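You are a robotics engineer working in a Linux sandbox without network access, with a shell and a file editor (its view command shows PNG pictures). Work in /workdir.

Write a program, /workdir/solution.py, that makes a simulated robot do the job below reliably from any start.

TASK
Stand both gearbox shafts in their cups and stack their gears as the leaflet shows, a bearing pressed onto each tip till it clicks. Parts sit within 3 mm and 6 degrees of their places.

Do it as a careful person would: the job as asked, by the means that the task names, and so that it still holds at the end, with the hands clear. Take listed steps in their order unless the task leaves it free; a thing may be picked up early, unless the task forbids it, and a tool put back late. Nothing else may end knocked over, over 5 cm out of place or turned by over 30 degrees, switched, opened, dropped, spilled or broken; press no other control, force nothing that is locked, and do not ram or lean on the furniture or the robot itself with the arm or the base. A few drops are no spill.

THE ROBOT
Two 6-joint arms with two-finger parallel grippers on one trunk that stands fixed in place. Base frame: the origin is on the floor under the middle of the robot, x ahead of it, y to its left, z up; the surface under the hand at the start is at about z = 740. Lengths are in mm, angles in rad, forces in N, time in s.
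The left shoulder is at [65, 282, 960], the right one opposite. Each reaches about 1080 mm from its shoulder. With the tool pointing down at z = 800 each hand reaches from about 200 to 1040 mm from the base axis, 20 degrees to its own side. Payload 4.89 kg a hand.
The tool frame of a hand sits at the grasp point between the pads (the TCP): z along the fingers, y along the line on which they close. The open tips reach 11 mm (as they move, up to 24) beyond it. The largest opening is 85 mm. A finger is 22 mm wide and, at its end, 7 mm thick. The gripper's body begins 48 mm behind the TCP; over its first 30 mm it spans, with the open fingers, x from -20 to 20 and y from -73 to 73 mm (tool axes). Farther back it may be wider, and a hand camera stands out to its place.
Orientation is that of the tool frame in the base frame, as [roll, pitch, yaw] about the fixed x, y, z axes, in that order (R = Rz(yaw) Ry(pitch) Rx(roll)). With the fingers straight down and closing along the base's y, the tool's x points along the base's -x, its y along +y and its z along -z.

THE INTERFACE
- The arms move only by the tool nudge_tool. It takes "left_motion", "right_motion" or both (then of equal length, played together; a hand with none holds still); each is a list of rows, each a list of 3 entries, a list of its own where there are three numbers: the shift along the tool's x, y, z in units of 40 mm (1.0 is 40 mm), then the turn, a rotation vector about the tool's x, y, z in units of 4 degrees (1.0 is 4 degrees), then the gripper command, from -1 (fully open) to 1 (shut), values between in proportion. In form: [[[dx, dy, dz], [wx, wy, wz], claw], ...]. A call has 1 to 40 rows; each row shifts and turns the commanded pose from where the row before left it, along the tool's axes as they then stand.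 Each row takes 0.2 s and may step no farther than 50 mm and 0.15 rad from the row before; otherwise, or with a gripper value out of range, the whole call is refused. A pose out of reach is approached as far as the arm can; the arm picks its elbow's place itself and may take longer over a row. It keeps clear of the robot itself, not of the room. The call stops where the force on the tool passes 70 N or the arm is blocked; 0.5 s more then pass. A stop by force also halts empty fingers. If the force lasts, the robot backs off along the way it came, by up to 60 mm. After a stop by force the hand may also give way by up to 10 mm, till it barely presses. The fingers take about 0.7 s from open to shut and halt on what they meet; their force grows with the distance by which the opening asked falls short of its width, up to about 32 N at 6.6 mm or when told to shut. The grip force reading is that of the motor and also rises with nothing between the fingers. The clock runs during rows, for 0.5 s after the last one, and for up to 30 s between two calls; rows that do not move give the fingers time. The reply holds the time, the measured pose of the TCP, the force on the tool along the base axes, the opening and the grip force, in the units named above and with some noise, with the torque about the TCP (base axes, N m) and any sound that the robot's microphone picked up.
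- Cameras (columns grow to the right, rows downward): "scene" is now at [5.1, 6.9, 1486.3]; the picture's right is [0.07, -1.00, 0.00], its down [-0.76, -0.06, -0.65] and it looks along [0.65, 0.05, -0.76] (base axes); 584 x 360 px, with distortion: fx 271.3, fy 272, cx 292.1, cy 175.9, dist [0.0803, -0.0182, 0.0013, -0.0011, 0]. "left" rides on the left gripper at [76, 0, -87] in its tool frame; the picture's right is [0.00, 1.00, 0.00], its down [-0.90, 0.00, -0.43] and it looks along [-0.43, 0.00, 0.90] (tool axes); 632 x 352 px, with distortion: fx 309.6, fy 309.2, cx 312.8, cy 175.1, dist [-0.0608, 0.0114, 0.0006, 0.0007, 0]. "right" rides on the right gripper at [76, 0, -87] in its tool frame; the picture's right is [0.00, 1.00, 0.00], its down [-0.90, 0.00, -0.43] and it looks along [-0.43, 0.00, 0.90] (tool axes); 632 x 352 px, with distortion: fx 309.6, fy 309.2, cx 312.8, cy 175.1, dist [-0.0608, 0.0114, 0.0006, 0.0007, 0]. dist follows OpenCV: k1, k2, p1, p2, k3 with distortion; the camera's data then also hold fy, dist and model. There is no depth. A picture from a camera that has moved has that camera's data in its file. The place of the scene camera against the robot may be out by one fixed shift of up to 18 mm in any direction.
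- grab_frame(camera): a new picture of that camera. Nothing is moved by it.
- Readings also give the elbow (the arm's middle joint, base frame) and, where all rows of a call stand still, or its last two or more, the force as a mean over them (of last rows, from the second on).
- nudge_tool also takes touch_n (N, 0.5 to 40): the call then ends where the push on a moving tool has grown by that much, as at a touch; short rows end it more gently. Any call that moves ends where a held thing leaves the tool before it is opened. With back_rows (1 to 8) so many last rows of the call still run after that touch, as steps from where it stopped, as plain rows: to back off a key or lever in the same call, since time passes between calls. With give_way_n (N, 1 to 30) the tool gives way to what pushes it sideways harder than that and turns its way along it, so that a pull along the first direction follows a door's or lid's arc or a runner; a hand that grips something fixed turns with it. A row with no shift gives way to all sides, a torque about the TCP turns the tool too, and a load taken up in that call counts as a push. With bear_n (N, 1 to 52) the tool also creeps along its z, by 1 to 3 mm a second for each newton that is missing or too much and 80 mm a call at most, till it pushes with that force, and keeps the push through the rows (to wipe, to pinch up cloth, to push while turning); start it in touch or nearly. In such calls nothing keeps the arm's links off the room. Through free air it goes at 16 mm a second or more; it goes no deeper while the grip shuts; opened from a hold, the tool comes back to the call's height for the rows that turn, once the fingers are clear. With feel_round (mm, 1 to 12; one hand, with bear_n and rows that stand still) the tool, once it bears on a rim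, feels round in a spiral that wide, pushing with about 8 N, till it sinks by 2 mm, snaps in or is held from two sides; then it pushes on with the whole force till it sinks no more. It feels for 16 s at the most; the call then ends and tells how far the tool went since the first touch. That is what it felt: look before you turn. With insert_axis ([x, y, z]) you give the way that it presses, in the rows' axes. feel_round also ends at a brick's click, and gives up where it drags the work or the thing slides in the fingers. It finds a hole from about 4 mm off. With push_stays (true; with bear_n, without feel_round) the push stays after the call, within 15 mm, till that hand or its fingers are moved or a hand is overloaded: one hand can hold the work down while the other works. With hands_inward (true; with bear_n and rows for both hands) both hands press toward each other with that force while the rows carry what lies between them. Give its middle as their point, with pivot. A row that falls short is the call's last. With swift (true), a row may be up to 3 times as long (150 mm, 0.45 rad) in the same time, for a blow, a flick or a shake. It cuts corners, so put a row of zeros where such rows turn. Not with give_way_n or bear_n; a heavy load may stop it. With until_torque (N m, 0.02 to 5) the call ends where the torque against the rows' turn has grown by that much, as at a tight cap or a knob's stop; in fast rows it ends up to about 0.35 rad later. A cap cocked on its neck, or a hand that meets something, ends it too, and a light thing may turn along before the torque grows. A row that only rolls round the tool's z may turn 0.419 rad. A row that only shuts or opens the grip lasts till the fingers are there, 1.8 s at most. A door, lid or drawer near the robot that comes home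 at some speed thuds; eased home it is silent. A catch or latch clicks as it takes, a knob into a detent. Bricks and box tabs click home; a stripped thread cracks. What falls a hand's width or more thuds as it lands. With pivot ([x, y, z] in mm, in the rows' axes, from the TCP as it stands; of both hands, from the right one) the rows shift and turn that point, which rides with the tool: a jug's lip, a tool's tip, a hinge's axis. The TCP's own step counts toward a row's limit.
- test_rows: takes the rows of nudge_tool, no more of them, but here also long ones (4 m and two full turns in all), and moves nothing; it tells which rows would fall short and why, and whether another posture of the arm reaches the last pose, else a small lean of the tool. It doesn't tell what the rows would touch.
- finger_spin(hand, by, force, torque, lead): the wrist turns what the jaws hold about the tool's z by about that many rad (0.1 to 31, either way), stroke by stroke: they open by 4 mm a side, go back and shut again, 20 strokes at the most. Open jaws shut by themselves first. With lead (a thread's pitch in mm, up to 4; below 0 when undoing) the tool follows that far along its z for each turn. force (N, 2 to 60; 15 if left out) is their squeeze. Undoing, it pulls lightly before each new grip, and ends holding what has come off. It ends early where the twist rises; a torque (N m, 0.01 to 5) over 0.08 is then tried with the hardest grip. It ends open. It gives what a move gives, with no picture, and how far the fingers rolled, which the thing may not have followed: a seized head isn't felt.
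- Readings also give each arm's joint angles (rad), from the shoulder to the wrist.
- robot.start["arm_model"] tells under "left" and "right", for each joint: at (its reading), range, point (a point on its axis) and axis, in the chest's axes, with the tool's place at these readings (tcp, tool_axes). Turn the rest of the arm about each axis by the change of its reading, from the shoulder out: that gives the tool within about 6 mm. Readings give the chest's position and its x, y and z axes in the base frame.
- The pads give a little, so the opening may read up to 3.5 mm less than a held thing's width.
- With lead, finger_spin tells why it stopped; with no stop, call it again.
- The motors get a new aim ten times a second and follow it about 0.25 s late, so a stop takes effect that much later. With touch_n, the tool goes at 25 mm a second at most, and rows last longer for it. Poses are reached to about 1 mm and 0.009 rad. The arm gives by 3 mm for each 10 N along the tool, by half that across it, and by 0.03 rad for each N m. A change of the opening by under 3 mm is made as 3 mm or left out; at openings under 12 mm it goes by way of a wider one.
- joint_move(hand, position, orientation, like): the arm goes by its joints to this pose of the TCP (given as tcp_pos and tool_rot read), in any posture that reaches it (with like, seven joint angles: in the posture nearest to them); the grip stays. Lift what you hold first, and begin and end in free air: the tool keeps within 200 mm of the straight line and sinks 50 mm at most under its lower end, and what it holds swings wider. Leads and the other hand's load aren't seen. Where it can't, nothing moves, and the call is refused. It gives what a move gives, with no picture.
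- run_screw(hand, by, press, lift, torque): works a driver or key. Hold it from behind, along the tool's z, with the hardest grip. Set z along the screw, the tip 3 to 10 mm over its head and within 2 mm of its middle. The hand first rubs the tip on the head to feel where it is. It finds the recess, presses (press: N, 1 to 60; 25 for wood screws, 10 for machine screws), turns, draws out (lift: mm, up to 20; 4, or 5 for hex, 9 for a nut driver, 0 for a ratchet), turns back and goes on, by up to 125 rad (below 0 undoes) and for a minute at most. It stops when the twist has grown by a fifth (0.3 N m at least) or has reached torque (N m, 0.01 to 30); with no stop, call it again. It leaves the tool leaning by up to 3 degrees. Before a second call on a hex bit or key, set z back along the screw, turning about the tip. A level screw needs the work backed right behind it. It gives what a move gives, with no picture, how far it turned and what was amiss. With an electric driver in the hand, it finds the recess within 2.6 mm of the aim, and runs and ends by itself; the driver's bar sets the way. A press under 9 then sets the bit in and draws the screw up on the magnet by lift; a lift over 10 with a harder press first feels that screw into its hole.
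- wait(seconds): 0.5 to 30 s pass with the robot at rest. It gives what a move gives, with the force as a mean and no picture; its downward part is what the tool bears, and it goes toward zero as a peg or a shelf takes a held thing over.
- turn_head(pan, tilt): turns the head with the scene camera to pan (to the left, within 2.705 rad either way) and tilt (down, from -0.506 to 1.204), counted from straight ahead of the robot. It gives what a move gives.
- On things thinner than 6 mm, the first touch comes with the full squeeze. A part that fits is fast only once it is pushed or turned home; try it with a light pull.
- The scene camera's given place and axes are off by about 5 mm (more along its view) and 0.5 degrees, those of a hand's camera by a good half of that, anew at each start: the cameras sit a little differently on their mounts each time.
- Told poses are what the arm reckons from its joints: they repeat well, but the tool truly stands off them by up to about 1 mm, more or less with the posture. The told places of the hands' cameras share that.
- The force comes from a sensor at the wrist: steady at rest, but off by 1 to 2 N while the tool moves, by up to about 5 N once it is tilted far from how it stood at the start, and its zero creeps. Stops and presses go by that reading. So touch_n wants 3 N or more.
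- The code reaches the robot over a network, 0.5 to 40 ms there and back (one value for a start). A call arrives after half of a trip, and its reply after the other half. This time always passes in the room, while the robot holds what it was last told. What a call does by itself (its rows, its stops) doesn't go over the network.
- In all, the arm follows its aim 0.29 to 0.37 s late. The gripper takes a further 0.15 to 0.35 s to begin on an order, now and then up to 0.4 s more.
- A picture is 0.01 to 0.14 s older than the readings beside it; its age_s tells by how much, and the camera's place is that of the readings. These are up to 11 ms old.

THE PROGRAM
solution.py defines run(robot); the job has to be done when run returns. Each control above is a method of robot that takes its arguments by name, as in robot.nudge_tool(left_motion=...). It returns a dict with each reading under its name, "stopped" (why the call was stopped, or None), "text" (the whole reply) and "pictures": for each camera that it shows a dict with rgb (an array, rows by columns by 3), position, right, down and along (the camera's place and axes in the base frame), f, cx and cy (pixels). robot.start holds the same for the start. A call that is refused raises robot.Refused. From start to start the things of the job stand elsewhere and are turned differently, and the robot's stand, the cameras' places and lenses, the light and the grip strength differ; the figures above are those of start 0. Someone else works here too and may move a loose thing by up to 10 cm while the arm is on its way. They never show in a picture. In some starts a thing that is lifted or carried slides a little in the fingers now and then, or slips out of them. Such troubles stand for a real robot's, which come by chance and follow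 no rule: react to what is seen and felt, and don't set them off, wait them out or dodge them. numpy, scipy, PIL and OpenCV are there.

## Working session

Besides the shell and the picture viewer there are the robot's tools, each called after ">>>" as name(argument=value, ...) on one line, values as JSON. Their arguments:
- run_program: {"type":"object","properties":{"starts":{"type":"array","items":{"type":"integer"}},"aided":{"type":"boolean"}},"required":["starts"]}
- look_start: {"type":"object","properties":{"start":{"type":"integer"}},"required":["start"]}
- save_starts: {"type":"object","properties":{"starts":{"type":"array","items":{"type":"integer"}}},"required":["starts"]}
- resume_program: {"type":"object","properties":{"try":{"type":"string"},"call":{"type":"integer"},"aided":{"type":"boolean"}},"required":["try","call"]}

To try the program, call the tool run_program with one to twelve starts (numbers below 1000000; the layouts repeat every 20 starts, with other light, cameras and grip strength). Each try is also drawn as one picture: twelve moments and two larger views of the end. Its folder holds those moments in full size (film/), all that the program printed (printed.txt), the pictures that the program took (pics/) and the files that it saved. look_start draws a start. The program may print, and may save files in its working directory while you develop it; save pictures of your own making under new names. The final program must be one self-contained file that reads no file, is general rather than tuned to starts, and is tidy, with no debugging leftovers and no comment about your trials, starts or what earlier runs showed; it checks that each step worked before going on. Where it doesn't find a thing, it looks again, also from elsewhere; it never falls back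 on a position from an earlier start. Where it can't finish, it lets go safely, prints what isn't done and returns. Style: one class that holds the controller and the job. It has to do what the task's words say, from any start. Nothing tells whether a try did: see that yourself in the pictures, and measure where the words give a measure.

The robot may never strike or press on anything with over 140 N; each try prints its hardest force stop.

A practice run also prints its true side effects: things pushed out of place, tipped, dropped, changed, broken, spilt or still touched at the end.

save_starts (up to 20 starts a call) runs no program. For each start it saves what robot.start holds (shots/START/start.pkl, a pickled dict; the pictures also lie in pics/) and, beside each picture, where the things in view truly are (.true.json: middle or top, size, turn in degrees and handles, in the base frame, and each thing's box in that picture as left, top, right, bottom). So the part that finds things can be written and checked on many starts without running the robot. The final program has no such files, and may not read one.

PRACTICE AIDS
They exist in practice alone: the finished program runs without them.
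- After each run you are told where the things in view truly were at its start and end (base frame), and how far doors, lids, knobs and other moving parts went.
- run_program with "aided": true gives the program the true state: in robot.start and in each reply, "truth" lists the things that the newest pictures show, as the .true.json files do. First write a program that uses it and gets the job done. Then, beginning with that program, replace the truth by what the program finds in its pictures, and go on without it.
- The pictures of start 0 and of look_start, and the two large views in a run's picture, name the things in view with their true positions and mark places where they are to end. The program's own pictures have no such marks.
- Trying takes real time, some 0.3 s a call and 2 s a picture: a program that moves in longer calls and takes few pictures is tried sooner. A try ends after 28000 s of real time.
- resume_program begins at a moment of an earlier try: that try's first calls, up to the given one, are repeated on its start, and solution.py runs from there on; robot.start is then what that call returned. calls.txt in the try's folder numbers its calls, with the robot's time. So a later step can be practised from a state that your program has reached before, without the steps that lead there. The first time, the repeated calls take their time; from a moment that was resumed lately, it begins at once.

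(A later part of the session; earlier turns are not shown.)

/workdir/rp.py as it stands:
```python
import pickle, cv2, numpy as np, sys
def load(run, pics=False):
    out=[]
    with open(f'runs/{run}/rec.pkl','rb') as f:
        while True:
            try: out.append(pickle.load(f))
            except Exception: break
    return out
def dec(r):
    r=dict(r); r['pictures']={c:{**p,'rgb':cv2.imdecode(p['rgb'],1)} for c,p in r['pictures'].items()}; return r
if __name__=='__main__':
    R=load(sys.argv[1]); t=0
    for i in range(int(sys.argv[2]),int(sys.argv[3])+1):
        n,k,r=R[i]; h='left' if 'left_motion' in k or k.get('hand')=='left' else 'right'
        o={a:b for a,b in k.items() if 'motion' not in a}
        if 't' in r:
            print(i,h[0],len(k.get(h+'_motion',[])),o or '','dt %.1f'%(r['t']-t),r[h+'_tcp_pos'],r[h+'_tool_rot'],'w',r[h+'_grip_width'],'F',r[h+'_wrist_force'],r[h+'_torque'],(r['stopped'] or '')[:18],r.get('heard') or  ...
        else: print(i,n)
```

>>> run_program(starts=[22,23,24,25,26,27,28,29,32,33,34,38], aided=true)

```text
start 22: the program ran to its end; ended at 670 s after 415 calls; force stops 0; side effects: gear was dropped, not set down; gear was dropped, not set down; gear was dropped, not set down; gear was dropped, not set down; gear was dropped, not set down; picture: runs/019_start22/film.png
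truly, at the start (base frame, mm): pinion shaft middle [764.0, 62.0, 762.0], turned 160.0 degrees; flanged shaft middle [766.0, -102.0, 763.0], turned 147.0 degrees; thrust washer middle [545.0, 120.0, 764.0], turned -90.0 degrees; drilled gear middle [639.0, 131.0, 755.0], turned -167.0 degrees; thrust washer middle [545.0, 180.0, 764.0], turned -90.0 degrees; necked gear middle [637.0, 230.0, 759.0], turned -52.0 degrees; shaft collar middle [509.0, 331.0, 753.0], turned 42.0 degrees; small gear middle [634.0, 291.0, 755.0], turned 59.0 degrees; thrust washer middle [545.0, 240.0, 764.0], turned -90.0 degrees; gear bush middle [430.0, 7.0, 746.0], turned -48.0 degrees; large drilled gear middle [657.0, -193.0, 755.0], turned -151.0 degrees; thrust washer middle [545.0, -160.0, 764.0], turned -90.0 degrees; necked gear middle [696.0, -278.0, 759.0], turned 177.0 degrees; shaft collar middle [429.0, -222.0, 744.0], turned 91.0 degrees; plain gear middle [771.0, -270.0, 755.0], turned 178.0 degrees; large plain gear middle [707.0, -351.0, 755.0], turned 8.0 degrees
truly, at the end (base frame, mm): pinion shaft middle [635.0, 35.0, 822.0], turned 180.0 degrees; flanged shaft middle [635.0, -75.0, 822.0], turned -2.0 degrees; thrust washer middle [544.0, 120.0, 764.0], turned -91.0 degrees; drilled gear middle [638.0, 103.0, 755.0], turned 179.0 degrees; thrust washer middle [592.0, 99.0, 750.0], turned -50.0 degrees; necked gear middle [570.0, 156.0, 759.0], turned -77.0 degrees; shaft collar middle [543.0, 223.0, 760.0], turned 25.0 degrees; small gear middle [607.0, 84.0, 766.0], turned 69.0 degrees; thrust washer middle [596.0, 102.0, 752.0], turned -89.0 degrees; gear bush middle [360.0, -22.0, 746.0], turned -41.0 degrees; large drilled gear middle [652.0, -182.0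, 755.0], turned -152.0 degrees; thrust washer middle [598.0, -83.0, 762.0], turned -39.0 degrees; necked gear middle [658.0, -186.0, 771.0], turned 173.0 degrees; shaft collar middle [463.0, -217.0, 744.0], turned -151.0 degrees; plain gear middle [668.0, -144.0, 766.0], turned 151.0 degrees; large plain gear middle [668.0, -262.0, 755.0], turned 3.0 degrees
cpu 60 rss 281

start 23: the program crashed; ended at 373 s after 199 calls; force stops 0; side effects: none; picture: runs/019_start23/film.png
truly, at the start (base frame, mm): pinion shaft middle [864.0, 162.0, 762.0], turned 160.0 degrees; flanged shaft middle [866.0, -2.0, 763.0], turned 147.0 degrees; thrust washer middle [645.0, 220.0, 764.0], turned -90.0 degrees; drilled gear middle [720.0, 240.0, 755.0], turned -90.0 degrees; thrust washer middle [645.0, 280.0, 764.0], turned -90.0 degrees; necked gear middle [720.0, 320.0, 759.0], turned -90.0 degrees; shaft collar middle [674.0, 440.0, 753.0], turned -101.0 degrees; small gear middle [720.0, 395.0, 755.0], turned -90.0 degrees; thrust washer middle [645.0, 340.0, 764.0], turned -90.0 degrees; gear bush middle [614.0, -125.0, 755.0], turned -129.0 degrees; large drilled gear middle [720.0, -90.0, 755.0], turned -90.0 degrees; thrust washer middle [645.0, -60.0, 764.0], turned -90.0 degrees; necked gear middle [750.0, -166.0, 759.0], turned -117.0 degrees; shaft collar middle [499.0, -170.0, 744.0], turned -19.0 degrees; plain gear middle [720.0, -250.0, 755.0], turned -90.0 degrees; large plain gear middle [836.0, -152.0, 755.0], turned 70.0 degrees
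truly, at the end (base frame, mm): pinion shaft middle [735.0, 135.0, 822.0], turned 176.0 degrees; flanged shaft middle [866.0, -2.0, 763.0], turned 149.0 degrees; thrust washer middle [645.0, 220.0, 764.0], turned -90.0 degrees; drilled gear middle [720.0, 240.0, 755.0], turned -90.0 degrees; thrust washer middle [645.0, 280.0, 764.0], turned -90.0 degrees; necked gear middle [720.0, 320.0, 759.0], turned -90.0 degrees; shaft collar middle [674.0, 440.0, 753.0], turned -101.0 degrees; small gear middle [720.0, 395.0, 755.0], turned -90.0 degrees; thrust washer middle [645.0, 340.0, 764.0], turned -90.0 degrees; gear bush middle [614.0, -125.0, 755.0], turned -129.0 degrees; large drilled gear middle [720.0, -90.0, 755.0], turned -90.0 degrees; thrust washer middle [645.0, -60.0, 764.0], turned -90.0 degrees; necked gear middle [750.0, -166.0, 759.0], turned -117.0 degrees; shaft collar middle [499.0, -170.0, 744.0], turned -19.0 degrees; large plain gear middle [836.0, -152.0, 755.0], turned 70.0 degrees; thrust washer middle [645.0, -120.0, 764.0], turned -90.0 degrees
Traceback (most recent call last):
  File "solution.py", line 1325, in run
    scramble(j); finish()
    ~~~~~~~~^^^
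  File "solution.py", line 1301, in scramble
    for kind, cup in todo[:2]: j.install(kind, cup)
                               ~~~~~~~~~^^^^^^^^^^^
  File "solution.py", line 1271, in install
    log('=====', len(j.built), kind.name, 't', j.reply['t']); save_state(j); _install(j, kind, cup)
                                                                             ~~~~~~~~^^^^^^^^^^^^^^
  File "solution.py", line 1176, in install
    hand, thing, views = self.locate(kind, cup)
                         ~~~~~~~~~~~^^^^^^^^^^^
  File "solution.py", line 945, in locate
    raise RuntimeError('no %s was found' % kind.name)
RuntimeError: no flanged shaft was found

start 24: the program ran to its end; ended at 632 s after 381 calls; force stops 0; side effects: gear was dropped, not set down; gear main was dropped, not set down; gear counter was dropped, not set down; gear was dropped, not set down; gear was dropped, not set down; gear was dropped, not set down; picture: runs/019_start24/film.png
truly, at the start (base frame, mm): pinion shaft middle [764.0, 62.0, 762.0], turned 160.0 degrees; flanged shaft middle [766.0, -102.0, 763.0], turned 147.0 degrees; thrust washer middle [545.0, 120.0, 764.0], turned -90.0 degrees; drilled gear middle [597.0, 133.0, 755.0], turned 162.0 degrees; thrust washer middle [545.0, 180.0, 764.0], turned -90.0 degrees; necked gear middle [620.0, 220.0, 759.0], turned -90.0 degrees; shaft collar middle [451.0, 133.0, 744.0], turned -58.0 degrees; small gear middle [620.0, 295.0, 755.0], turned -90.0 degrees; thrust washer middle [545.0, 240.0, 764.0], turned -90.0 degrees; gear bush middle [519.0, -163.0, 755.0], turned 162.0 degrees; large drilled gear middle [620.0, -190.0, 755.0], turned -90.0 degrees; thrust washer middle [545.0, -160.0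, 764.0], turned -90.0 degrees; necked gear middle [701.0, -172.0, 759.0], turned -98.0 degrees; shaft collar middle [535.0, 16.0, 753.0], turned 45.0 degrees; plain gear middle [624.0, -369.0, 755.0], turned 176.0 degrees; large plain gear middle [783.0, -212.0, 755.0], turned 62.0 degrees
truly, at the end (base frame, mm): pinion shaft middle [781.0, 61.0, 760.0], turned 133.0 degrees; flanged shaft middle [737.0, -55.0, 769.0], turned -88.0 degrees; thrust washer middle [545.0, 122.0, 764.0], turned -90.0 degrees; drilled gear middle [616.0, 93.0, 763.0], turned -116.0 degrees; thrust washer middle [545.0, 180.0, 764.0], turned -91.0 degrees; necked gear middle [666.0, 100.0, 759.0], turned -13.0 degrees; shaft collar middle [542.0, 84.0, 753.0], turned -52.0 degrees; small gear middle [628.0, 159.0, 755.0], turned -90.0 degrees; thrust washer middle [579.0, 166.0, 750.0], turned -91.0 degrees; gear bush middle [592.0, -104.0, 767.0], turned 148.0 degrees; large drilled gear middle [650.0, -183.0, 755.0], turned 121.0 degrees; thrust washer middle [594.0, -96.0, 771.0], turned -21.0 degrees; necked gear middle [706.0, -172.0, 759.0], turned -100.0 degrees; shaft collar middle [589.0, -34.0, 765.0], turned 43.0 degrees; plain gear middle [632.0, -197.0, 767.0], turned -148.0 degrees; large plain gear middle [679.0, -114.0, 767.0], turned 75.0 degrees
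cpu 52 rss 281

start 25: the program ran to its end; ended at 633 s after 388 calls; force stops 0; side effects: gear was dropped, not set down; gear was dropped, not set down; gear was dropped, not set down; gear was dropped, not set down; picture: runs/019_start25/film.png
truly, at the start (base frame, mm): pinion shaft middle [764.0, 62.0, 762.0], turned 160.0 degrees; flanged shaft middle [766.0, -102.0, 763.0], turned 147.0 degrees; thrust washer middle [545.0, 120.0, 764.0], turned -90.0 degrees; drilled gear middle [620.0, 140.0, 755.0], turned -90.0 degrees; thrust washer middle [545.0, 180.0, 764.0], turned -90.0 degrees; necked gear middle [620.0, 220.0, 759.0], turned -90.0 degrees; shaft collar middle [442.0, 72.0, 744.0], turned -99.0 degrees; small gear middle [646.0, 291.0, 755.0], turned -90.0 degrees; thrust washer middle [545.0, 240.0, 764.0], turned -90.0 degrees; gear bush middle [391.0, -73.0, 746.0], turned 26.0 degrees; large drilled gear middle [620.0, -190.0, 755.0], turned -90.0 degrees; thrust washer middle [545.0, -160.0, 764.0], turned -90.0 degrees; necked gear middle [620.0, -275.0, 759.0], turned -90.0 degrees; shaft collar middle [467.0, -42.0, 744.0], turned -30.0 degrees; plain gear middle [643.0, -351.0, 755.0], turned -19.0 degrees; large plain gear middle [690.0, -238.0, 755.0], turned 2.0 degrees
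truly, at the end (base frame, mm): pinion shaft middle [635.0, 35.0, 822.0], turned 176.0 degrees; flanged shaft middle [635.0, -75.0, 822.0], turned 1.0 degrees; drilled gear middle [616.0, 100.0, 761.0], turned -81.0 degrees; thrust washer middle [547.0, 166.0, 759.0], turned -91.0 degrees; necked gear middle [636.0, 177.0, 759.0], turned 63.0 degrees; shaft collar middle [407.0, 138.0, 744.0], turned -100.0 degrees; small gear middle [646.0, 61.0, 777.0], turned -27.0 degrees; thrust washer middle [581.0, 154.0, 750.0], turned -89.0 degrees; gear bush middle [422.0, -75.0, 746.0], turned 15.0 degrees; large drilled gear middle [619.0, -190.0, 755.0], turned -90.0 degrees; thrust washer middle [598.0, -101.0, 762.0], turned -34.0 degrees; necked gear middle [623.0, -128.0, 768.0], turned -91.0 degrees; shaft collar middle [471.0, -37.0, 744.0], turned -30.0 degrees; plain gear middle [635.0, -269.0, 755.0], turned -29.0 degrees; large plain gear middle [689.0, -238.0, 755.0], turned 4.0 degrees; thrust washer middle [546.0, -220.0, 764.0], turned -90.0 degrees
cpu 62 rss 281

start 26: the program ran to its end; ended at 645 s after 386 calls; force stops 0; side effects: none; picture: runs/019_start26/film.png
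truly, at the start (base frame, mm): pinion shaft middle [714.0, -38.0, 762.0], turned 160.0 degrees; flanged shaft middle [716.0, -202.0, 763.0], turned 147.0 degrees; thrust washer middle [495.0, 20.0, 764.0], turned -90.0 degrees; drilled gear middle [449.0, 0.0, 753.0], turned 152.0 degrees; thrust washer middle [495.0, 80.0, 764.0], turned -90.0 degrees; necked gear middle [577.0, 44.0, 759.0], turned -149.0 degrees; shaft collar middle [413.0, 77.0, 744.0], turned 16.0 degrees; small gear middle [592.0, 194.0, 755.0], turned 146.0 degrees; thrust washer middle [495.0, 140.0, 764.0], turned -90.0 degrees; gear bush middle [378.0, -280.0, 746.0], turned -89.0 degrees; large drilled gear middle [578.0, -337.0, 755.0], turned 164.0 degrees; thrust washer middle [495.0, -260.0, 764.0], turned -90.0 degrees; necked gear middle [720.0, -466.0, 759.0], turned 124.0 degrees; shaft collar middle [381.0, -188.0, 744.0], turned 112.0 degrees; plain gear middle [730.0, -351.0, 755.0], turned -121.0 degrees; large plain gear middle [655.0, -350.0, 755.0], turned -90.0 degrees
truly, at the end (base frame, mm): pinion shaft middle [585.0, -65.0, 822.0], turned 179.0 degrees; flanged shaft middle [585.0, -174.0, 822.0], turned 0.0 degrees; thrust washer middle [535.0, -6.0, 750.0], turned -98.0 degrees; drilled gear middle [450.0, 0.0, 753.0], turned 155.0 degrees; thrust washer middle [540.0, 3.0, 752.0], turned -89.0 degrees; necked gear middle [650.0, 22.0, 759.0], turned -143.0 degrees; shaft collar middle [508.0, -5.0, 753.0], turned 123.0 degrees; small gear middle [568.0, -15.0, 764.0], turned 151.0 degrees; thrust washer middle [542.0, 9.0, 753.0], turned -82.0 degrees; gear bush middle [377.0, -291.0, 751.0], turned -6.0 degrees; large drilled gear middle [582.0, -242.0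, 762.0], turned -170.0 degrees; thrust washer middle [539.0, -211.0, 762.0], turned -96.0 degrees; necked gear middle [628.0, -305.0, 759.0], turned 147.0 degrees; shaft collar middle [503.0, -181.0, 753.0], turned 112.0 degrees; plain gear middle [587.0, -290.0, 762.0], turned -155.0 degrees; large plain gear middle [655.0, -350.0, 755.0], turned -90.0 degrees
cpu 54 rss 281

start 27: the program ran to its end; ended at 622 s after 375 calls; force stops 0; side effects: gear was dropped, not set down; gear was dropped, not set down; gear counter was dropped, not set down; gear was dropped, not set down; gear was dropped, not set down; gear was dropped, not set down; picture: runs/019_start27/film.png
truly, at the start (base frame, mm): pinion shaft middle [714.0, 62.0, 762.0], turned 160.0 degrees; flanged shaft middle [716.0, -102.0, 763.0], turned 147.0 degrees; thrust washer middle [495.0, 120.0, 764.0], turned -90.0 degrees; drilled gear middle [567.0, 124.0, 755.0], turned -75.0 degrees; thrust washer middle [495.0, 180.0, 764.0], turned -90.0 degrees; necked gear middle [591.0, 244.0, 759.0], turned 60.0 degrees; shaft collar middle [457.0, 405.0, 744.0], turned -17.0 degrees; small gear middle [594.0, 313.0, 755.0], turned -161.0 degrees; thrust washer middle [495.0, 240.0, 764.0], turned -90.0 degrees; gear bush middle [513.0, -302.0, 755.0], turned -23.0 degrees; large drilled gear middle [610.0, -177.0, 755.0], turned 51.0 degrees; thrust washer middle [495.0, -160.0, 764.0], turned -90.0 degrees; necked gear middle [611.0, -291.0, 759.0], turned 109.0 degrees; shaft collar middle [355.0, -333.0, 744.0], turned -177.0 degrees; plain gear middle [709.0, -334.0, 755.0], turned 85.0 degrees; large plain gear middle [726.0, -258.0, 755.0], turned 123.0 degrees
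truly, at the end (base frame, mm): pinion shaft middle [680.0, 11.0, 763.0], turned 69.0 degrees; flanged shaft middle [715.0, -102.0, 763.0], turned 3.0 degrees; thrust washer middle [496.0, 121.0, 764.0], turned -90.0 degrees; drilled gear middle [570.0, 113.0, 755.0], turned 96.0 degrees; thrust washer middle [529.0, 137.0, 752.0], turned -94.0 degrees; necked gear middle [590.0, 179.0, 759.0], turned 59.0 degrees; shaft collar middle [567.0, 96.0, 765.0], turned -23.0 degrees; small gear middle [593.0, 208.0, 764.0], turned -160.0 degrees; thrust washer middle [534.0, 142.0, 750.0], turned -90.0 degrees; gear bush middle [558.0, -151.0, 755.0], turned -25.0 degrees; large drilled gear middle [589.0, -124.0, 766.0], turned 55.0 degrees; thrust washer middle [540.0, -99.0, 762.0], turned -56.0 degrees; necked gear middle [600.0, -194.0, 759.0], turned 118.0 degrees; shaft collar middle [356.0, -333.0, 744.0], turned -169.0 degrees; plain gear middle [709.0, -334.0, 755.0], turned 81.0 degrees; large plain gear middle [654.0, -167.0, 755.0], turned 125.0 degrees
cpu 49 rss 281

start 28: the program ran to its end; ended at 674 s after 393 calls; force stops 0; side effects: gear was dropped, not set down; gear was dropped, not set down; gear was dropped, not set down; gear was dropped, not set down; gear was dropped, not set down; picture: runs/019_start28/film.png
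truly, at the start (base frame, mm): pinion shaft middle [764.0, 112.0, 762.0], turned 159.0 degrees; flanged shaft middle [766.0, -52.0, 763.0], turned 147.0 degrees; thrust washer middle [545.0, 170.0, 764.0], turned -90.0 degrees; drilled gear middle [578.0, 169.0, 755.0], turned -167.0 degrees; thrust washer middle [545.0, 230.0, 764.0], turned -90.0 degrees; necked gear middle [620.0, 270.0, 759.0], turned -90.0 degrees; shaft collar middle [587.0, 457.0, 744.0], turned 151.0 degrees; small gear middle [620.0, 345.0, 755.0], turned -90.0 degrees; thrust washer middle [545.0, 290.0, 764.0], turned -90.0 degrees; gear bush middle [493.0, -352.0, 746.0], turned 76.0 degrees; large drilled gear middle [782.0, -200.0, 755.0], turned 178.0 degrees; thrust washer middle [545.0, -110.0, 764.0], turned -90.0 degrees; necked gear middle [620.0, -182.0, 759.0], turned -111.0 degrees; shaft collar middle [539.0, 43.0, 753.0], turned -7.0 degrees; plain gear middle [620.0, -300.0, 755.0], turned -90.0 degrees; large plain gear middle [784.0, -284.0, 755.0], turned 171.0 degrees
truly, at the end (base frame, mm): pinion shaft middle [635.0, 85.0, 822.0], turned -180.0 degrees; flanged shaft middle [635.0, -25.0, 822.0], turned -1.0 degrees; thrust washer middle [595.0, 120.0, 762.0], turned -89.0 degrees; drilled gear middle [578.0, 168.0, 755.0], turned -168.0 degrees; thrust washer middle [601.0, 128.0, 764.0], turned -86.0 degrees; necked gear middle [623.0, 224.0, 759.0], turned -90.0 degrees; shaft collar middle [605.0, 295.0, 753.0], turned 155.0 degrees; small gear middle [624.0, 260.0, 755.0], turned -90.0 degrees; thrust washer middle [591.0, 202.0, 750.0], turned -100.0 degrees; gear bush middle [549.0, -215.0, 755.0], turned 78.0 degrees; large drilled gear middle [674.0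, -77.0, 765.0], turned 175.0 degrees; necked gear middle [609.0, -78.0, 768.0], turned -103.0 degrees; shaft collar middle [539.0, 42.0, 753.0], turned -7.0 degrees; plain gear middle [614.0, -121.0, 755.0], turned -80.0 degrees; large plain gear middle [693.0, -137.0, 755.0], turned 174.0 degrees; thrust washer middle [606.0, -45.0, 762.0], turned -103.0 degrees
cpu 54 rss 281

start 29: the program ran to its end; ended at 634 s after 382 calls; force stops 0; side effects: gear was dropped, not set down; gear main was dropped, not set down; gear was dropped, not set down; gear was dropped, not set down; gear counter was dropped, not set down; gear was dropped, not set down; picture: runs/019_start29/film.png
truly, at the start (base frame, mm): pinion shaft middle [814.0, 162.0, 762.0], turned 160.0 degrees; flanged shaft middle [816.0, -2.0, 763.0], turned 147.0 degrees; thrust washer middle [595.0, 220.0, 764.0], turned -90.0 degrees; drilled gear middle [588.0, 181.0, 755.0], turned -79.0 degrees; thrust washer middle [595.0, 280.0, 764.0], turned -90.0 degrees; necked gear middle [704.0, 311.0, 759.0], turned -123.0 degrees; shaft collar middle [474.0, 284.0, 744.0], turned 49.0 degrees; small gear middle [671.0, 422.0, 755.0], turned -86.0 degrees; thrust washer middle [595.0, 340.0, 764.0], turned -90.0 degrees; gear bush middle [515.0, -51.0, 746.0], turned 150.0 degrees; large drilled gear middle [670.0, -90.0, 755.0], turned -90.0 degrees; thrust washer middle [595.0, -60.0, 764.0], turned -90.0 degrees; necked gear middle [671.0, -232.0, 759.0], turned 119.0 degrees; shaft collar middle [463.0, 64.0, 744.0], turned -123.0 degrees; plain gear middle [825.0, -109.0, 755.0], turned -112.0 degrees; large plain gear middle [753.0, -77.0, 755.0], turned 95.0 degrees
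truly, at the end (base frame, mm): pinion shaft middle [797.0, 175.0, 760.0], turned 112.0 degrees; flanged shaft middle [795.0, 24.0, 763.0], turned -116.0 degrees; drilled gear middle [588.0, 180.0, 755.0], turned -85.0 degrees; necked gear middle [687.0, 202.0, 759.0], turned -127.0 degrees; shaft collar middle [583.0, 206.0, 767.0], turned 58.0 degrees; small gear middle [632.0, 210.0, 757.0], turned -116.0 degrees; gear bush middle [565.0, -23.0, 755.0], turned 149.0 degrees; large drilled gear middle [674.0, -45.0, 761.0], turned -93.0 degrees; thrust washer middle [595.0, -61.0, 764.0], turned -89.0 degrees; necked gear middle [674.0, -161.0, 759.0], turned 117.0 degrees; shaft collar middle [530.0, 60.0, 744.0], turned -130.0 degrees; plain gear middle [825.0, -108.0, 755.0], turned -111.0 degrees; large plain gear middle [730.0, -52.0, 764.0], turned 106.0 degrees; thrust washer middle [595.0, -120.0, 764.0], turned -90.0 degrees; shaft bearing middle [722.0, 211.0, 754.0], turned -113.0 degrees; shaft bearing middle [788.0, -214.0, 754.0], turned -9.0 degrees
cpu 63 rss 281

start 32: the program ran to its end; ended at 631 s after 388 calls; force stops 0; side effects: gear was dropped, not set down; gear was dropped, not set down; gear was dropped, not set down; gear was dropped, not set down; picture: runs/019_start32/film.png
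truly, at the start (base frame, mm): pinion shaft middle [714.0, -38.0, 762.0], turned 160.0 degrees; flanged shaft middle [716.0, -202.0, 763.0], turned 147.0 degrees; thrust washer middle [495.0, 20.0, 764.0], turned -90.0 degrees; drilled gear middle [467.0, -13.0, 755.0], turned 86.0 degrees; thrust washer middle [495.0, 80.0, 764.0], turned -90.0 degrees; necked gear middle [581.0, 57.0, 759.0], turned 79.0 degrees; shaft collar middle [384.0, 171.0, 744.0], turned -4.0 degrees; small gear middle [570.0, 195.0, 755.0], turned -90.0 degrees; thrust washer middle [495.0, 140.0, 764.0], turned -90.0 degrees; gear bush middle [558.0, -339.0, 755.0], turned 34.0 degrees; large drilled gear middle [638.0, -275.0, 755.0], turned -91.0 degrees; thrust washer middle [495.0, -260.0, 764.0], turned -90.0 degrees; necked gear middle [625.0, -386.0, 759.0], turned 169.0 degrees; shaft collar middle [448.0, -417.0, 750.0], turned -51.0 degrees; plain gear middle [570.0, -450.0, 755.0], turned -90.0 degrees; large plain gear middle [721.0, -426.0, 755.0], turned 61.0 degrees
truly, at the end (base frame, mm): pinion shaft middle [585.0, -65.0, 822.0], turned 180.0 degrees; flanged shaft middle [585.0, -175.0, 822.0], turned 0.0 degrees; thrust washer middle [503.0, 17.0, 761.0], turned -101.0 degrees; drilled gear middle [466.0, -12.0, 755.0], turned 84.0 degrees; thrust washer middle [523.0, 35.0, 750.0], turned -90.0 degrees; necked gear middle [584.0, -5.0, 766.0], turned 87.0 degrees; shaft collar middle [518.0, 13.0, 756.0], turned -8.0 degrees; small gear middle [578.0, 57.0, 755.0], turned -89.0 degrees; thrust washer middle [497.0, 126.0, 759.0], turned -91.0 degrees; gear bush middle [566.0, -286.0, 755.0], turned 42.0 degrees; large drilled gear middle [599.0, -223.0,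 766.0], turned -95.0 degrees; thrust washer middle [555.0, -203.0, 762.0], turned -90.0 degrees; necked gear middle [602.0, -316.0, 759.0], turned 150.0 degrees; shaft collar middle [448.0, -417.0, 749.0], turned -51.0 degrees; plain gear middle [567.0, -449.0, 755.0], turned -90.0 degrees; large plain gear middle [721.0, -426.0, 755.0], turned 62.0 degrees
cpu 54 rss 280

start 33: the program ran to its end; ended at 611 s after 378 calls; force stops 0; side effects: gear was dropped, not set down; gear was dropped, not set down; gear was dropped, not set down; gear was dropped, not set down; gear main was dropped, not set down; gear was dropped, not set down; picture: runs/019_start33/film.png
truly, at the start (base frame, mm): pinion shaft middle [714.0, 162.0, 762.0], turned 160.0 degrees; flanged shaft middle [716.0, -2.0, 763.0], turned 147.0 degrees; thrust washer middle [495.0, 220.0, 764.0], turned -90.0 degrees; drilled gear middle [476.0, 178.0, 755.0], turned 20.0 degrees; thrust washer middle [495.0, 280.0, 764.0], turned -90.0 degrees; necked gear middle [570.0, 320.0, 759.0], turned -90.0 degrees; shaft collar middle [376.0, 342.0, 744.0], turned 166.0 degrees; small gear middle [574.0, 378.0, 755.0], turned -109.0 degrees; thrust washer middle [495.0, 340.0, 764.0], turned -90.0 degrees; gear bush middle [475.0, -84.0, 755.0], turned 98.0 degrees; large drilled gear middle [572.0, -102.0, 755.0], turned -102.0 degrees; thrust washer middle [495.0, -60.0, 764.0], turned -90.0 degrees; necked gear middle [570.0, -175.0, 759.0], turned -90.0 degrees; shaft collar middle [416.0, -136.0, 744.0], turned -67.0 degrees; plain gear middle [728.0, -158.0, 755.0], turned -22.0 degrees; large plain gear middle [655.0, -150.0, 755.0], turned -90.0 degrees
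truly, at the end (base frame, mm): pinion shaft middle [732.0, 156.0, 760.0], turned -70.0 degrees; flanged shaft middle [539.0, -18.0, 788.0], turned -62.0 degrees; drilled gear middle [513.0, 167.0, 762.0], turned 114.0 degrees; thrust washer middle [497.0, 312.0, 750.0], turned 83.0 degrees; necked gear middle [569.0, 320.0, 759.0], turned -90.0 degrees; shaft collar middle [430.0, 290.0, 744.0], turned 170.0 degrees; small gear middle [581.0, 227.0, 755.0], turned -120.0 degrees; thrust washer middle [574.0, 170.0, 762.0], turned -88.0 degrees; large drilled gear middle [577.0, -71.0, 761.0], turned 80.0 degrees; thrust washer middle [530.0, -27.0, 757.0], turned -101.0 degrees; necked gear middle [573.0, -120.0, 765.0], turned -84.0 degrees; shaft collar middle [419.0, -124.0, 744.0], turned -68.0 degrees; plain gear middle [637.0, -40.0, 761.0], turned 103.0 degrees; large plain gear middle [609.0, -27.0, 774.0], turned -81.0 degrees; thrust washer middle [495.0, -120.0, 764.0], turned -90.0 degrees; shaft bearing middle [622.0, 233.0, 754.0], turned 177.0 degrees
cpu 59 rss 281

start 34: the program ran to its end; ended at 614 s after 377 calls; force stops 0; side effects: gear was dropped, not set down; gear counter was dropped, not set down; gear was dropped, not set down; gear was dropped, not set down; gear was dropped, not set down; gear was dropped, not set down; picture: runs/019_start34/film.png
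truly, at the start (base frame, mm): pinion shaft middle [764.0, 112.0, 762.0], turned 160.0 degrees; flanged shaft middle [766.0, -52.0, 763.0], turned 147.0 degrees; thrust washer middle [545.0, 170.0, 764.0], turned -90.0 degrees; drilled gear middle [609.0, 188.0, 755.0], turned -15.0 degrees; thrust washer middle [545.0, 230.0, 764.0], turned -90.0 degrees; necked gear middle [620.0, 270.0, 759.0], turned -90.0 degrees; shaft collar middle [521.0, 334.0, 753.0], turned -155.0 degrees; small gear middle [639.0, 342.0, 755.0], turned 4.0 degrees; thrust washer middle [545.0, 290.0, 764.0], turned -90.0 degrees; gear bush middle [370.0, -74.0, 746.0], turned 50.0 degrees; large drilled gear middle [693.0, -121.0, 755.0], turned 72.0 degrees; thrust washer middle [545.0, -110.0, 764.0], turned -90.0 degrees; necked gear middle [620.0, -225.0, 759.0], turned -90.0 degrees; shaft collar middle [601.0, -281.0, 753.0], turned -113.0 degrees; plain gear middle [766.0, -284.0, 755.0], turned 79.0 degrees; large plain gear middle [705.0, -200.0, 755.0], turned -90.0 degrees
truly, at the end (base frame, mm): pinion shaft middle [784.0, 110.0, 760.0], turned 132.0 degrees; flanged shaft middle [764.0, 48.0, 761.0], turned -110.0 degrees; thrust washer middle [589.0, 87.0, 762.0], turned -81.0 degrees; drilled gear middle [608.0, 187.0, 755.0], turned -15.0 degrees; necked gear middle [631.0, 143.0, 768.0], turned 145.0 degrees; shaft collar middle [563.0, 199.0, 753.0], turned -99.0 degrees; small gear middle [635.0, 276.0, 755.0], turned 11.0 degrees; thrust washer middle [574.0, 165.0, 750.0], turned 175.0 degrees; gear bush middle [370.0, -71.0, 746.0], turned 58.0 degrees; large drilled gear middle [600.0, -105.0, 755.0], turned -126.0 degrees; thrust washer middle [562.0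, -69.0, 750.0], turned -81.0 degrees; necked gear middle [617.0, -92.0, 771.0], turned -90.0 degrees; shaft collar middle [606.0, -185.0, 753.0], turned -113.0 degrees; plain gear middle [646.0, -74.0, 778.0], turned 93.0 degrees; large plain gear middle [666.0, -62.0, 779.0], turned -80.0 degrees; thrust washer middle [544.0, -139.0, 750.0], turned 93.0 degrees
cpu 62 rss 281

start 38: the program ran to its end; ended at 641 s after 389 calls; force stops 0; side effects: gear was dropped, not set down; gear was dropped, not set down; gear was dropped, not set down; gear was dropped, not set down; gear was dropped, not set down; picture: runs/019_start38/film.png
truly, at the start (base frame, mm): pinion shaft middle [814.0, -38.0, 762.0], turned 160.0 degrees; flanged shaft middle [816.0, -201.0, 763.0], turned 147.0 degrees; thrust washer middle [595.0, 20.0, 764.0], turned -90.0 degrees; drilled gear middle [670.0, 40.0, 755.0], turned -90.0 degrees; thrust washer middle [595.0, 80.0, 764.0], turned -90.0 degrees; necked gear middle [702.0, 117.0, 759.0], turned 33.0 degrees; shaft collar middle [598.0, 116.0, 753.0], turned -163.0 degrees; small gear middle [690.0, 175.0, 755.0], turned 105.0 degrees; thrust washer middle [595.0, 140.0, 764.0], turned -90.0 degrees; gear bush middle [461.0, -395.0, 746.0], turned -141.0 degrees; large drilled gear middle [670.0, -290.0, 755.0], turned -90.0 degrees; thrust washer middle [595.0, -260.0, 764.0], turned -90.0 degrees; necked gear middle [757.0, -446.0, 759.0], turned -161.0 degrees; shaft collar middle [519.0, -237.0, 744.0], turned -167.0 degrees; plain gear middle [670.0, -450.0, 755.0], turned -90.0 degrees; large plain gear middle [678.0, -377.0, 755.0], turned 170.0 degrees
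truly, at the end (base frame, mm): pinion shaft middle [685.0, -65.0, 822.0], turned -177.0 degrees; flanged shaft middle [685.0, -175.0, 822.0], turned -1.0 degrees; thrust washer middle [651.0, -34.0, 762.0], turned -153.0 degrees; drilled gear middle [665.0, 49.0, 755.0], turned -76.0 degrees; thrust washer middle [663.0, -6.0, 750.0], turned -99.0 degrees; necked gear middle [692.0, -1.0, 765.0], turned 34.0 degrees; shaft collar middle [598.0, 116.0, 753.0], turned -163.0 degrees; small gear middle [688.0, 91.0, 755.0], turned 106.0 degrees; thrust washer middle [596.0, 122.0, 762.0], turned -92.0 degrees; gear bush middle [664.0, -196.0, 767.0], turned -145.0 degrees; large drilled gear middle [674.0, -235.0, 766.0], turned -88.0 degrees; thrust washer middle [594.0, -259.0, 764.0], turned -91.0 degrees; necked gear middle [756.0, -446.0, 759.0], turned -155.0 degrees; shaft collar middle [518.0, -237.0, 744.0], turned -174.0 degrees; plain gear middle [728.0, -264.0, 755.0], turned -64.0 degrees; large plain gear middle [680.0, -320.0, 755.0], turned 175.0 degrees
cpu 62 rss 287
```

```bash
cd /workdir
grep -v "^      <" runs/019_start23/log.txt | sed -n '/===== 1/,$p' | cut -c1-210 | head -12; grep "shaft" runs/019_start23/log.txt | head -2; for d in runs/019_start*; do grep -h MODE $d/log.txt | cut -d' ' -f3 | tr '\n' ' '; echo -n ${d: -2} ' '; grep CLOSE $d/log.txt | awk '{n++; if ($NF>4) printf "%s%s:%s ", substr($3,1,5),substr($4,1,3),$NF} END {print "n=" n}'; done
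```

```text
[117] ===== 1 flanged shaft t 225.1
[124]     ! None  REACH [866.6, -13.3, 912.7]
[124] touch right [866.4  20.7 792.8] 30 0 -89.6 -> None  
[126]     ! None  REACH [866.2, -11.5, 917.9]
[129] inspect_shaft <flanged shaft [867.4  -1.7 761. ] lean[92.   0.6] s0.43 err[ 1.4  0.3 -2. ]/92> -> (None,(v,v))  
[129] notice (v,v) -> None missing []
[134]     ! None  REACH [866.5, -13.0, 913.2]
[134] touch right [866.   20.5 792.8] 30 0 -90.3 -> None  
[136]     ! None  REACH [866.0, -11.5, 917.8]
[139] inspect_shaft <flanged shaft [866.4  -1.6 761. ] lean[92.  -0.5] s0.51 err[ 0.4  0.4 -2. ]/92> -> (None,(v,v))  
[139] notice (v,v) -> None missing []
[144]     ! None  REACH [865.1, -9.1, 914.7]
      <pinion shaft [866.1 161.3 761. ] lean[-92.    0.4] s0.44 err[ 2.1 -0.7 -1. ]/92>
      <flanged shaft [867.4  -1.7 761. ] lean[92.   0.6] s0.43 err[ 1.4  0.3 -2. ]/92>
1 22  shaftcol:45 neckegea:180 thruswas:180 smallgea:29 plaingea:30 shaftcol:180 largepla:180 n=14
1 23  n=
2 24  neckegea:180 drillgea:158 piniosha:94 flangsha:92 thruswas:136 largedri:180 n=16
1 25  neckegea:180 thruswas:43 thruswas:39 drillgea:17 smallgea:90 thruswas:180 neckegea:28 n=14
1 26  thruswas:8 thruswas:8 drillgea:21 shaftcol:180 smallgea:44 largedri:167 plaingea:17 gearbus:90 n=14
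2 27  smallgea:42 thruswas:5 drillgea:180 piniosha:98 thruswas:180 flangsha:92 largedri:22 n=16
1 28  largedri:20 neckegea:30 n=13
3 29  smallgea:174 shaftcol:9 thruswas:180 thruswas:141 piniosha:94 flangsha:98 largedri:13 largepla:21 n=18
0 32  thruswas:43 thruswas:54 shaftcol:17 neckegea:23 largedri:22 neckegea:180 shaftcol:31 n=14
2 33  thruswas:180 drillgea:161 piniosha:94 flangsha:109 thruswas:32 largepla:20 plaingea:163 largedri:168 neckegea:18 n=16
3 34  shaftcol:180 thruswas:180 neckegea:107 piniosha:94 flangsha:96 largepla:28 thruswas:180 plaingea:29 largedri:180 n=16
0 38  thruswas:21 neckegea:20 thruswas:180 largedri:24 n=14
```

```bash
cd /workdir && python - <<'E'
from rp import *
R=load('019_start23')
for i in (119,120,122,124): 
    r=R[i][2]
    if 't' in r: print(i,r['right_tcp_pos'],r['right_joint angles'],r['right_elbow'])
print(R[124][2]['text'].splitlines()[-2:])
import json; m=R[0][2]['arm_model']['right']; print(json.dumps(m,default=lambda a:np.round(a,2).tolist()))
r=load('018_start16')[464][2]; print(r['right_tcp_pos'],r['right_joint angles'],r['right_elbow'],r['text'].splitlines()[-1:])
E
```

```text
119 [450.5, -500.4, 1023.9] [-0.545, -0.243, 0.0, 2.089, 1.85, 1.574, -0.546] [-23.9, -361.1, 1373.0]
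120 [865.0, -3.5, 904.2] [0.33, 1.285, 0.0, 0.119, 1.412, 1.571, 1.892] [444.0, -282.0, 1079.9]
122 [869.6, -52.6, 905.7] [0.276, 1.152, 0.0, 0.38, 1.529, 1.576, 1.838] [431.9, -307.9, 1132.9]
124 [866.6, -13.3, 912.7] [0.319, 1.286, 0.0, 0.091, 1.381, 1.576, 1.881] [445.1, -284.9, 1079.0]
['chest axes: [[1.0, 0.0, 0.0001], [0.0, 1.0, 0.0], [-0.0001, 0.0, 1.0]]', 'head pan, tilt: [0.129, 0.846]']
{"at": [0.2796, 0.22183, 0.0, 1.53694, 1.75982, 1.57062, 0.28047], "range": [[-2.96706, 2.96706], [-1.65806, 1.95477], [0.0, 0.0], [0.03491, 2.86234], [-1.15192, 4.76475], [-2.96706, 2.96706], [-3.05433, 3.05433]], "point": [[60.0, -420.0, 0.0], [21.9, -287.4, 0.0], [21.9, -287.4, 0.0], [148.0, -387.5, 414.6], [518.1, -281.2, 341.3], [483.1, -159.2, 341.3], [579.3, -131.5, 241.4]], "axis": [[0.0, 0.0, 1.0], [-0.2759, 0.9612, 0.0], [0.0, 0.0, 0.0], [-0.2759, 0.9612, 0.0], [0.2759, -0.9612, 0.0], [-0.9612, -0.2759, -0.0009], [0.0009, 0.0004, -1.0]], "slides": [false, false, false, false, false, false, false], "tcp": [579.4, -131.5, 99.4], "tool_axes": [[-1.0, 0.001, -0.0009], [0.001, 1.0, 0.0004], [0.0009, 0.0004, -1.0]]}
[956.6, -274.4, 910.3] [0.01, 1.326, 0.0, 0.019, 1.361, 1.56, 0.005] [472.1, -408.8, 1063.1] ['head pan, tilt: [-0.169, 0.864]']
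```

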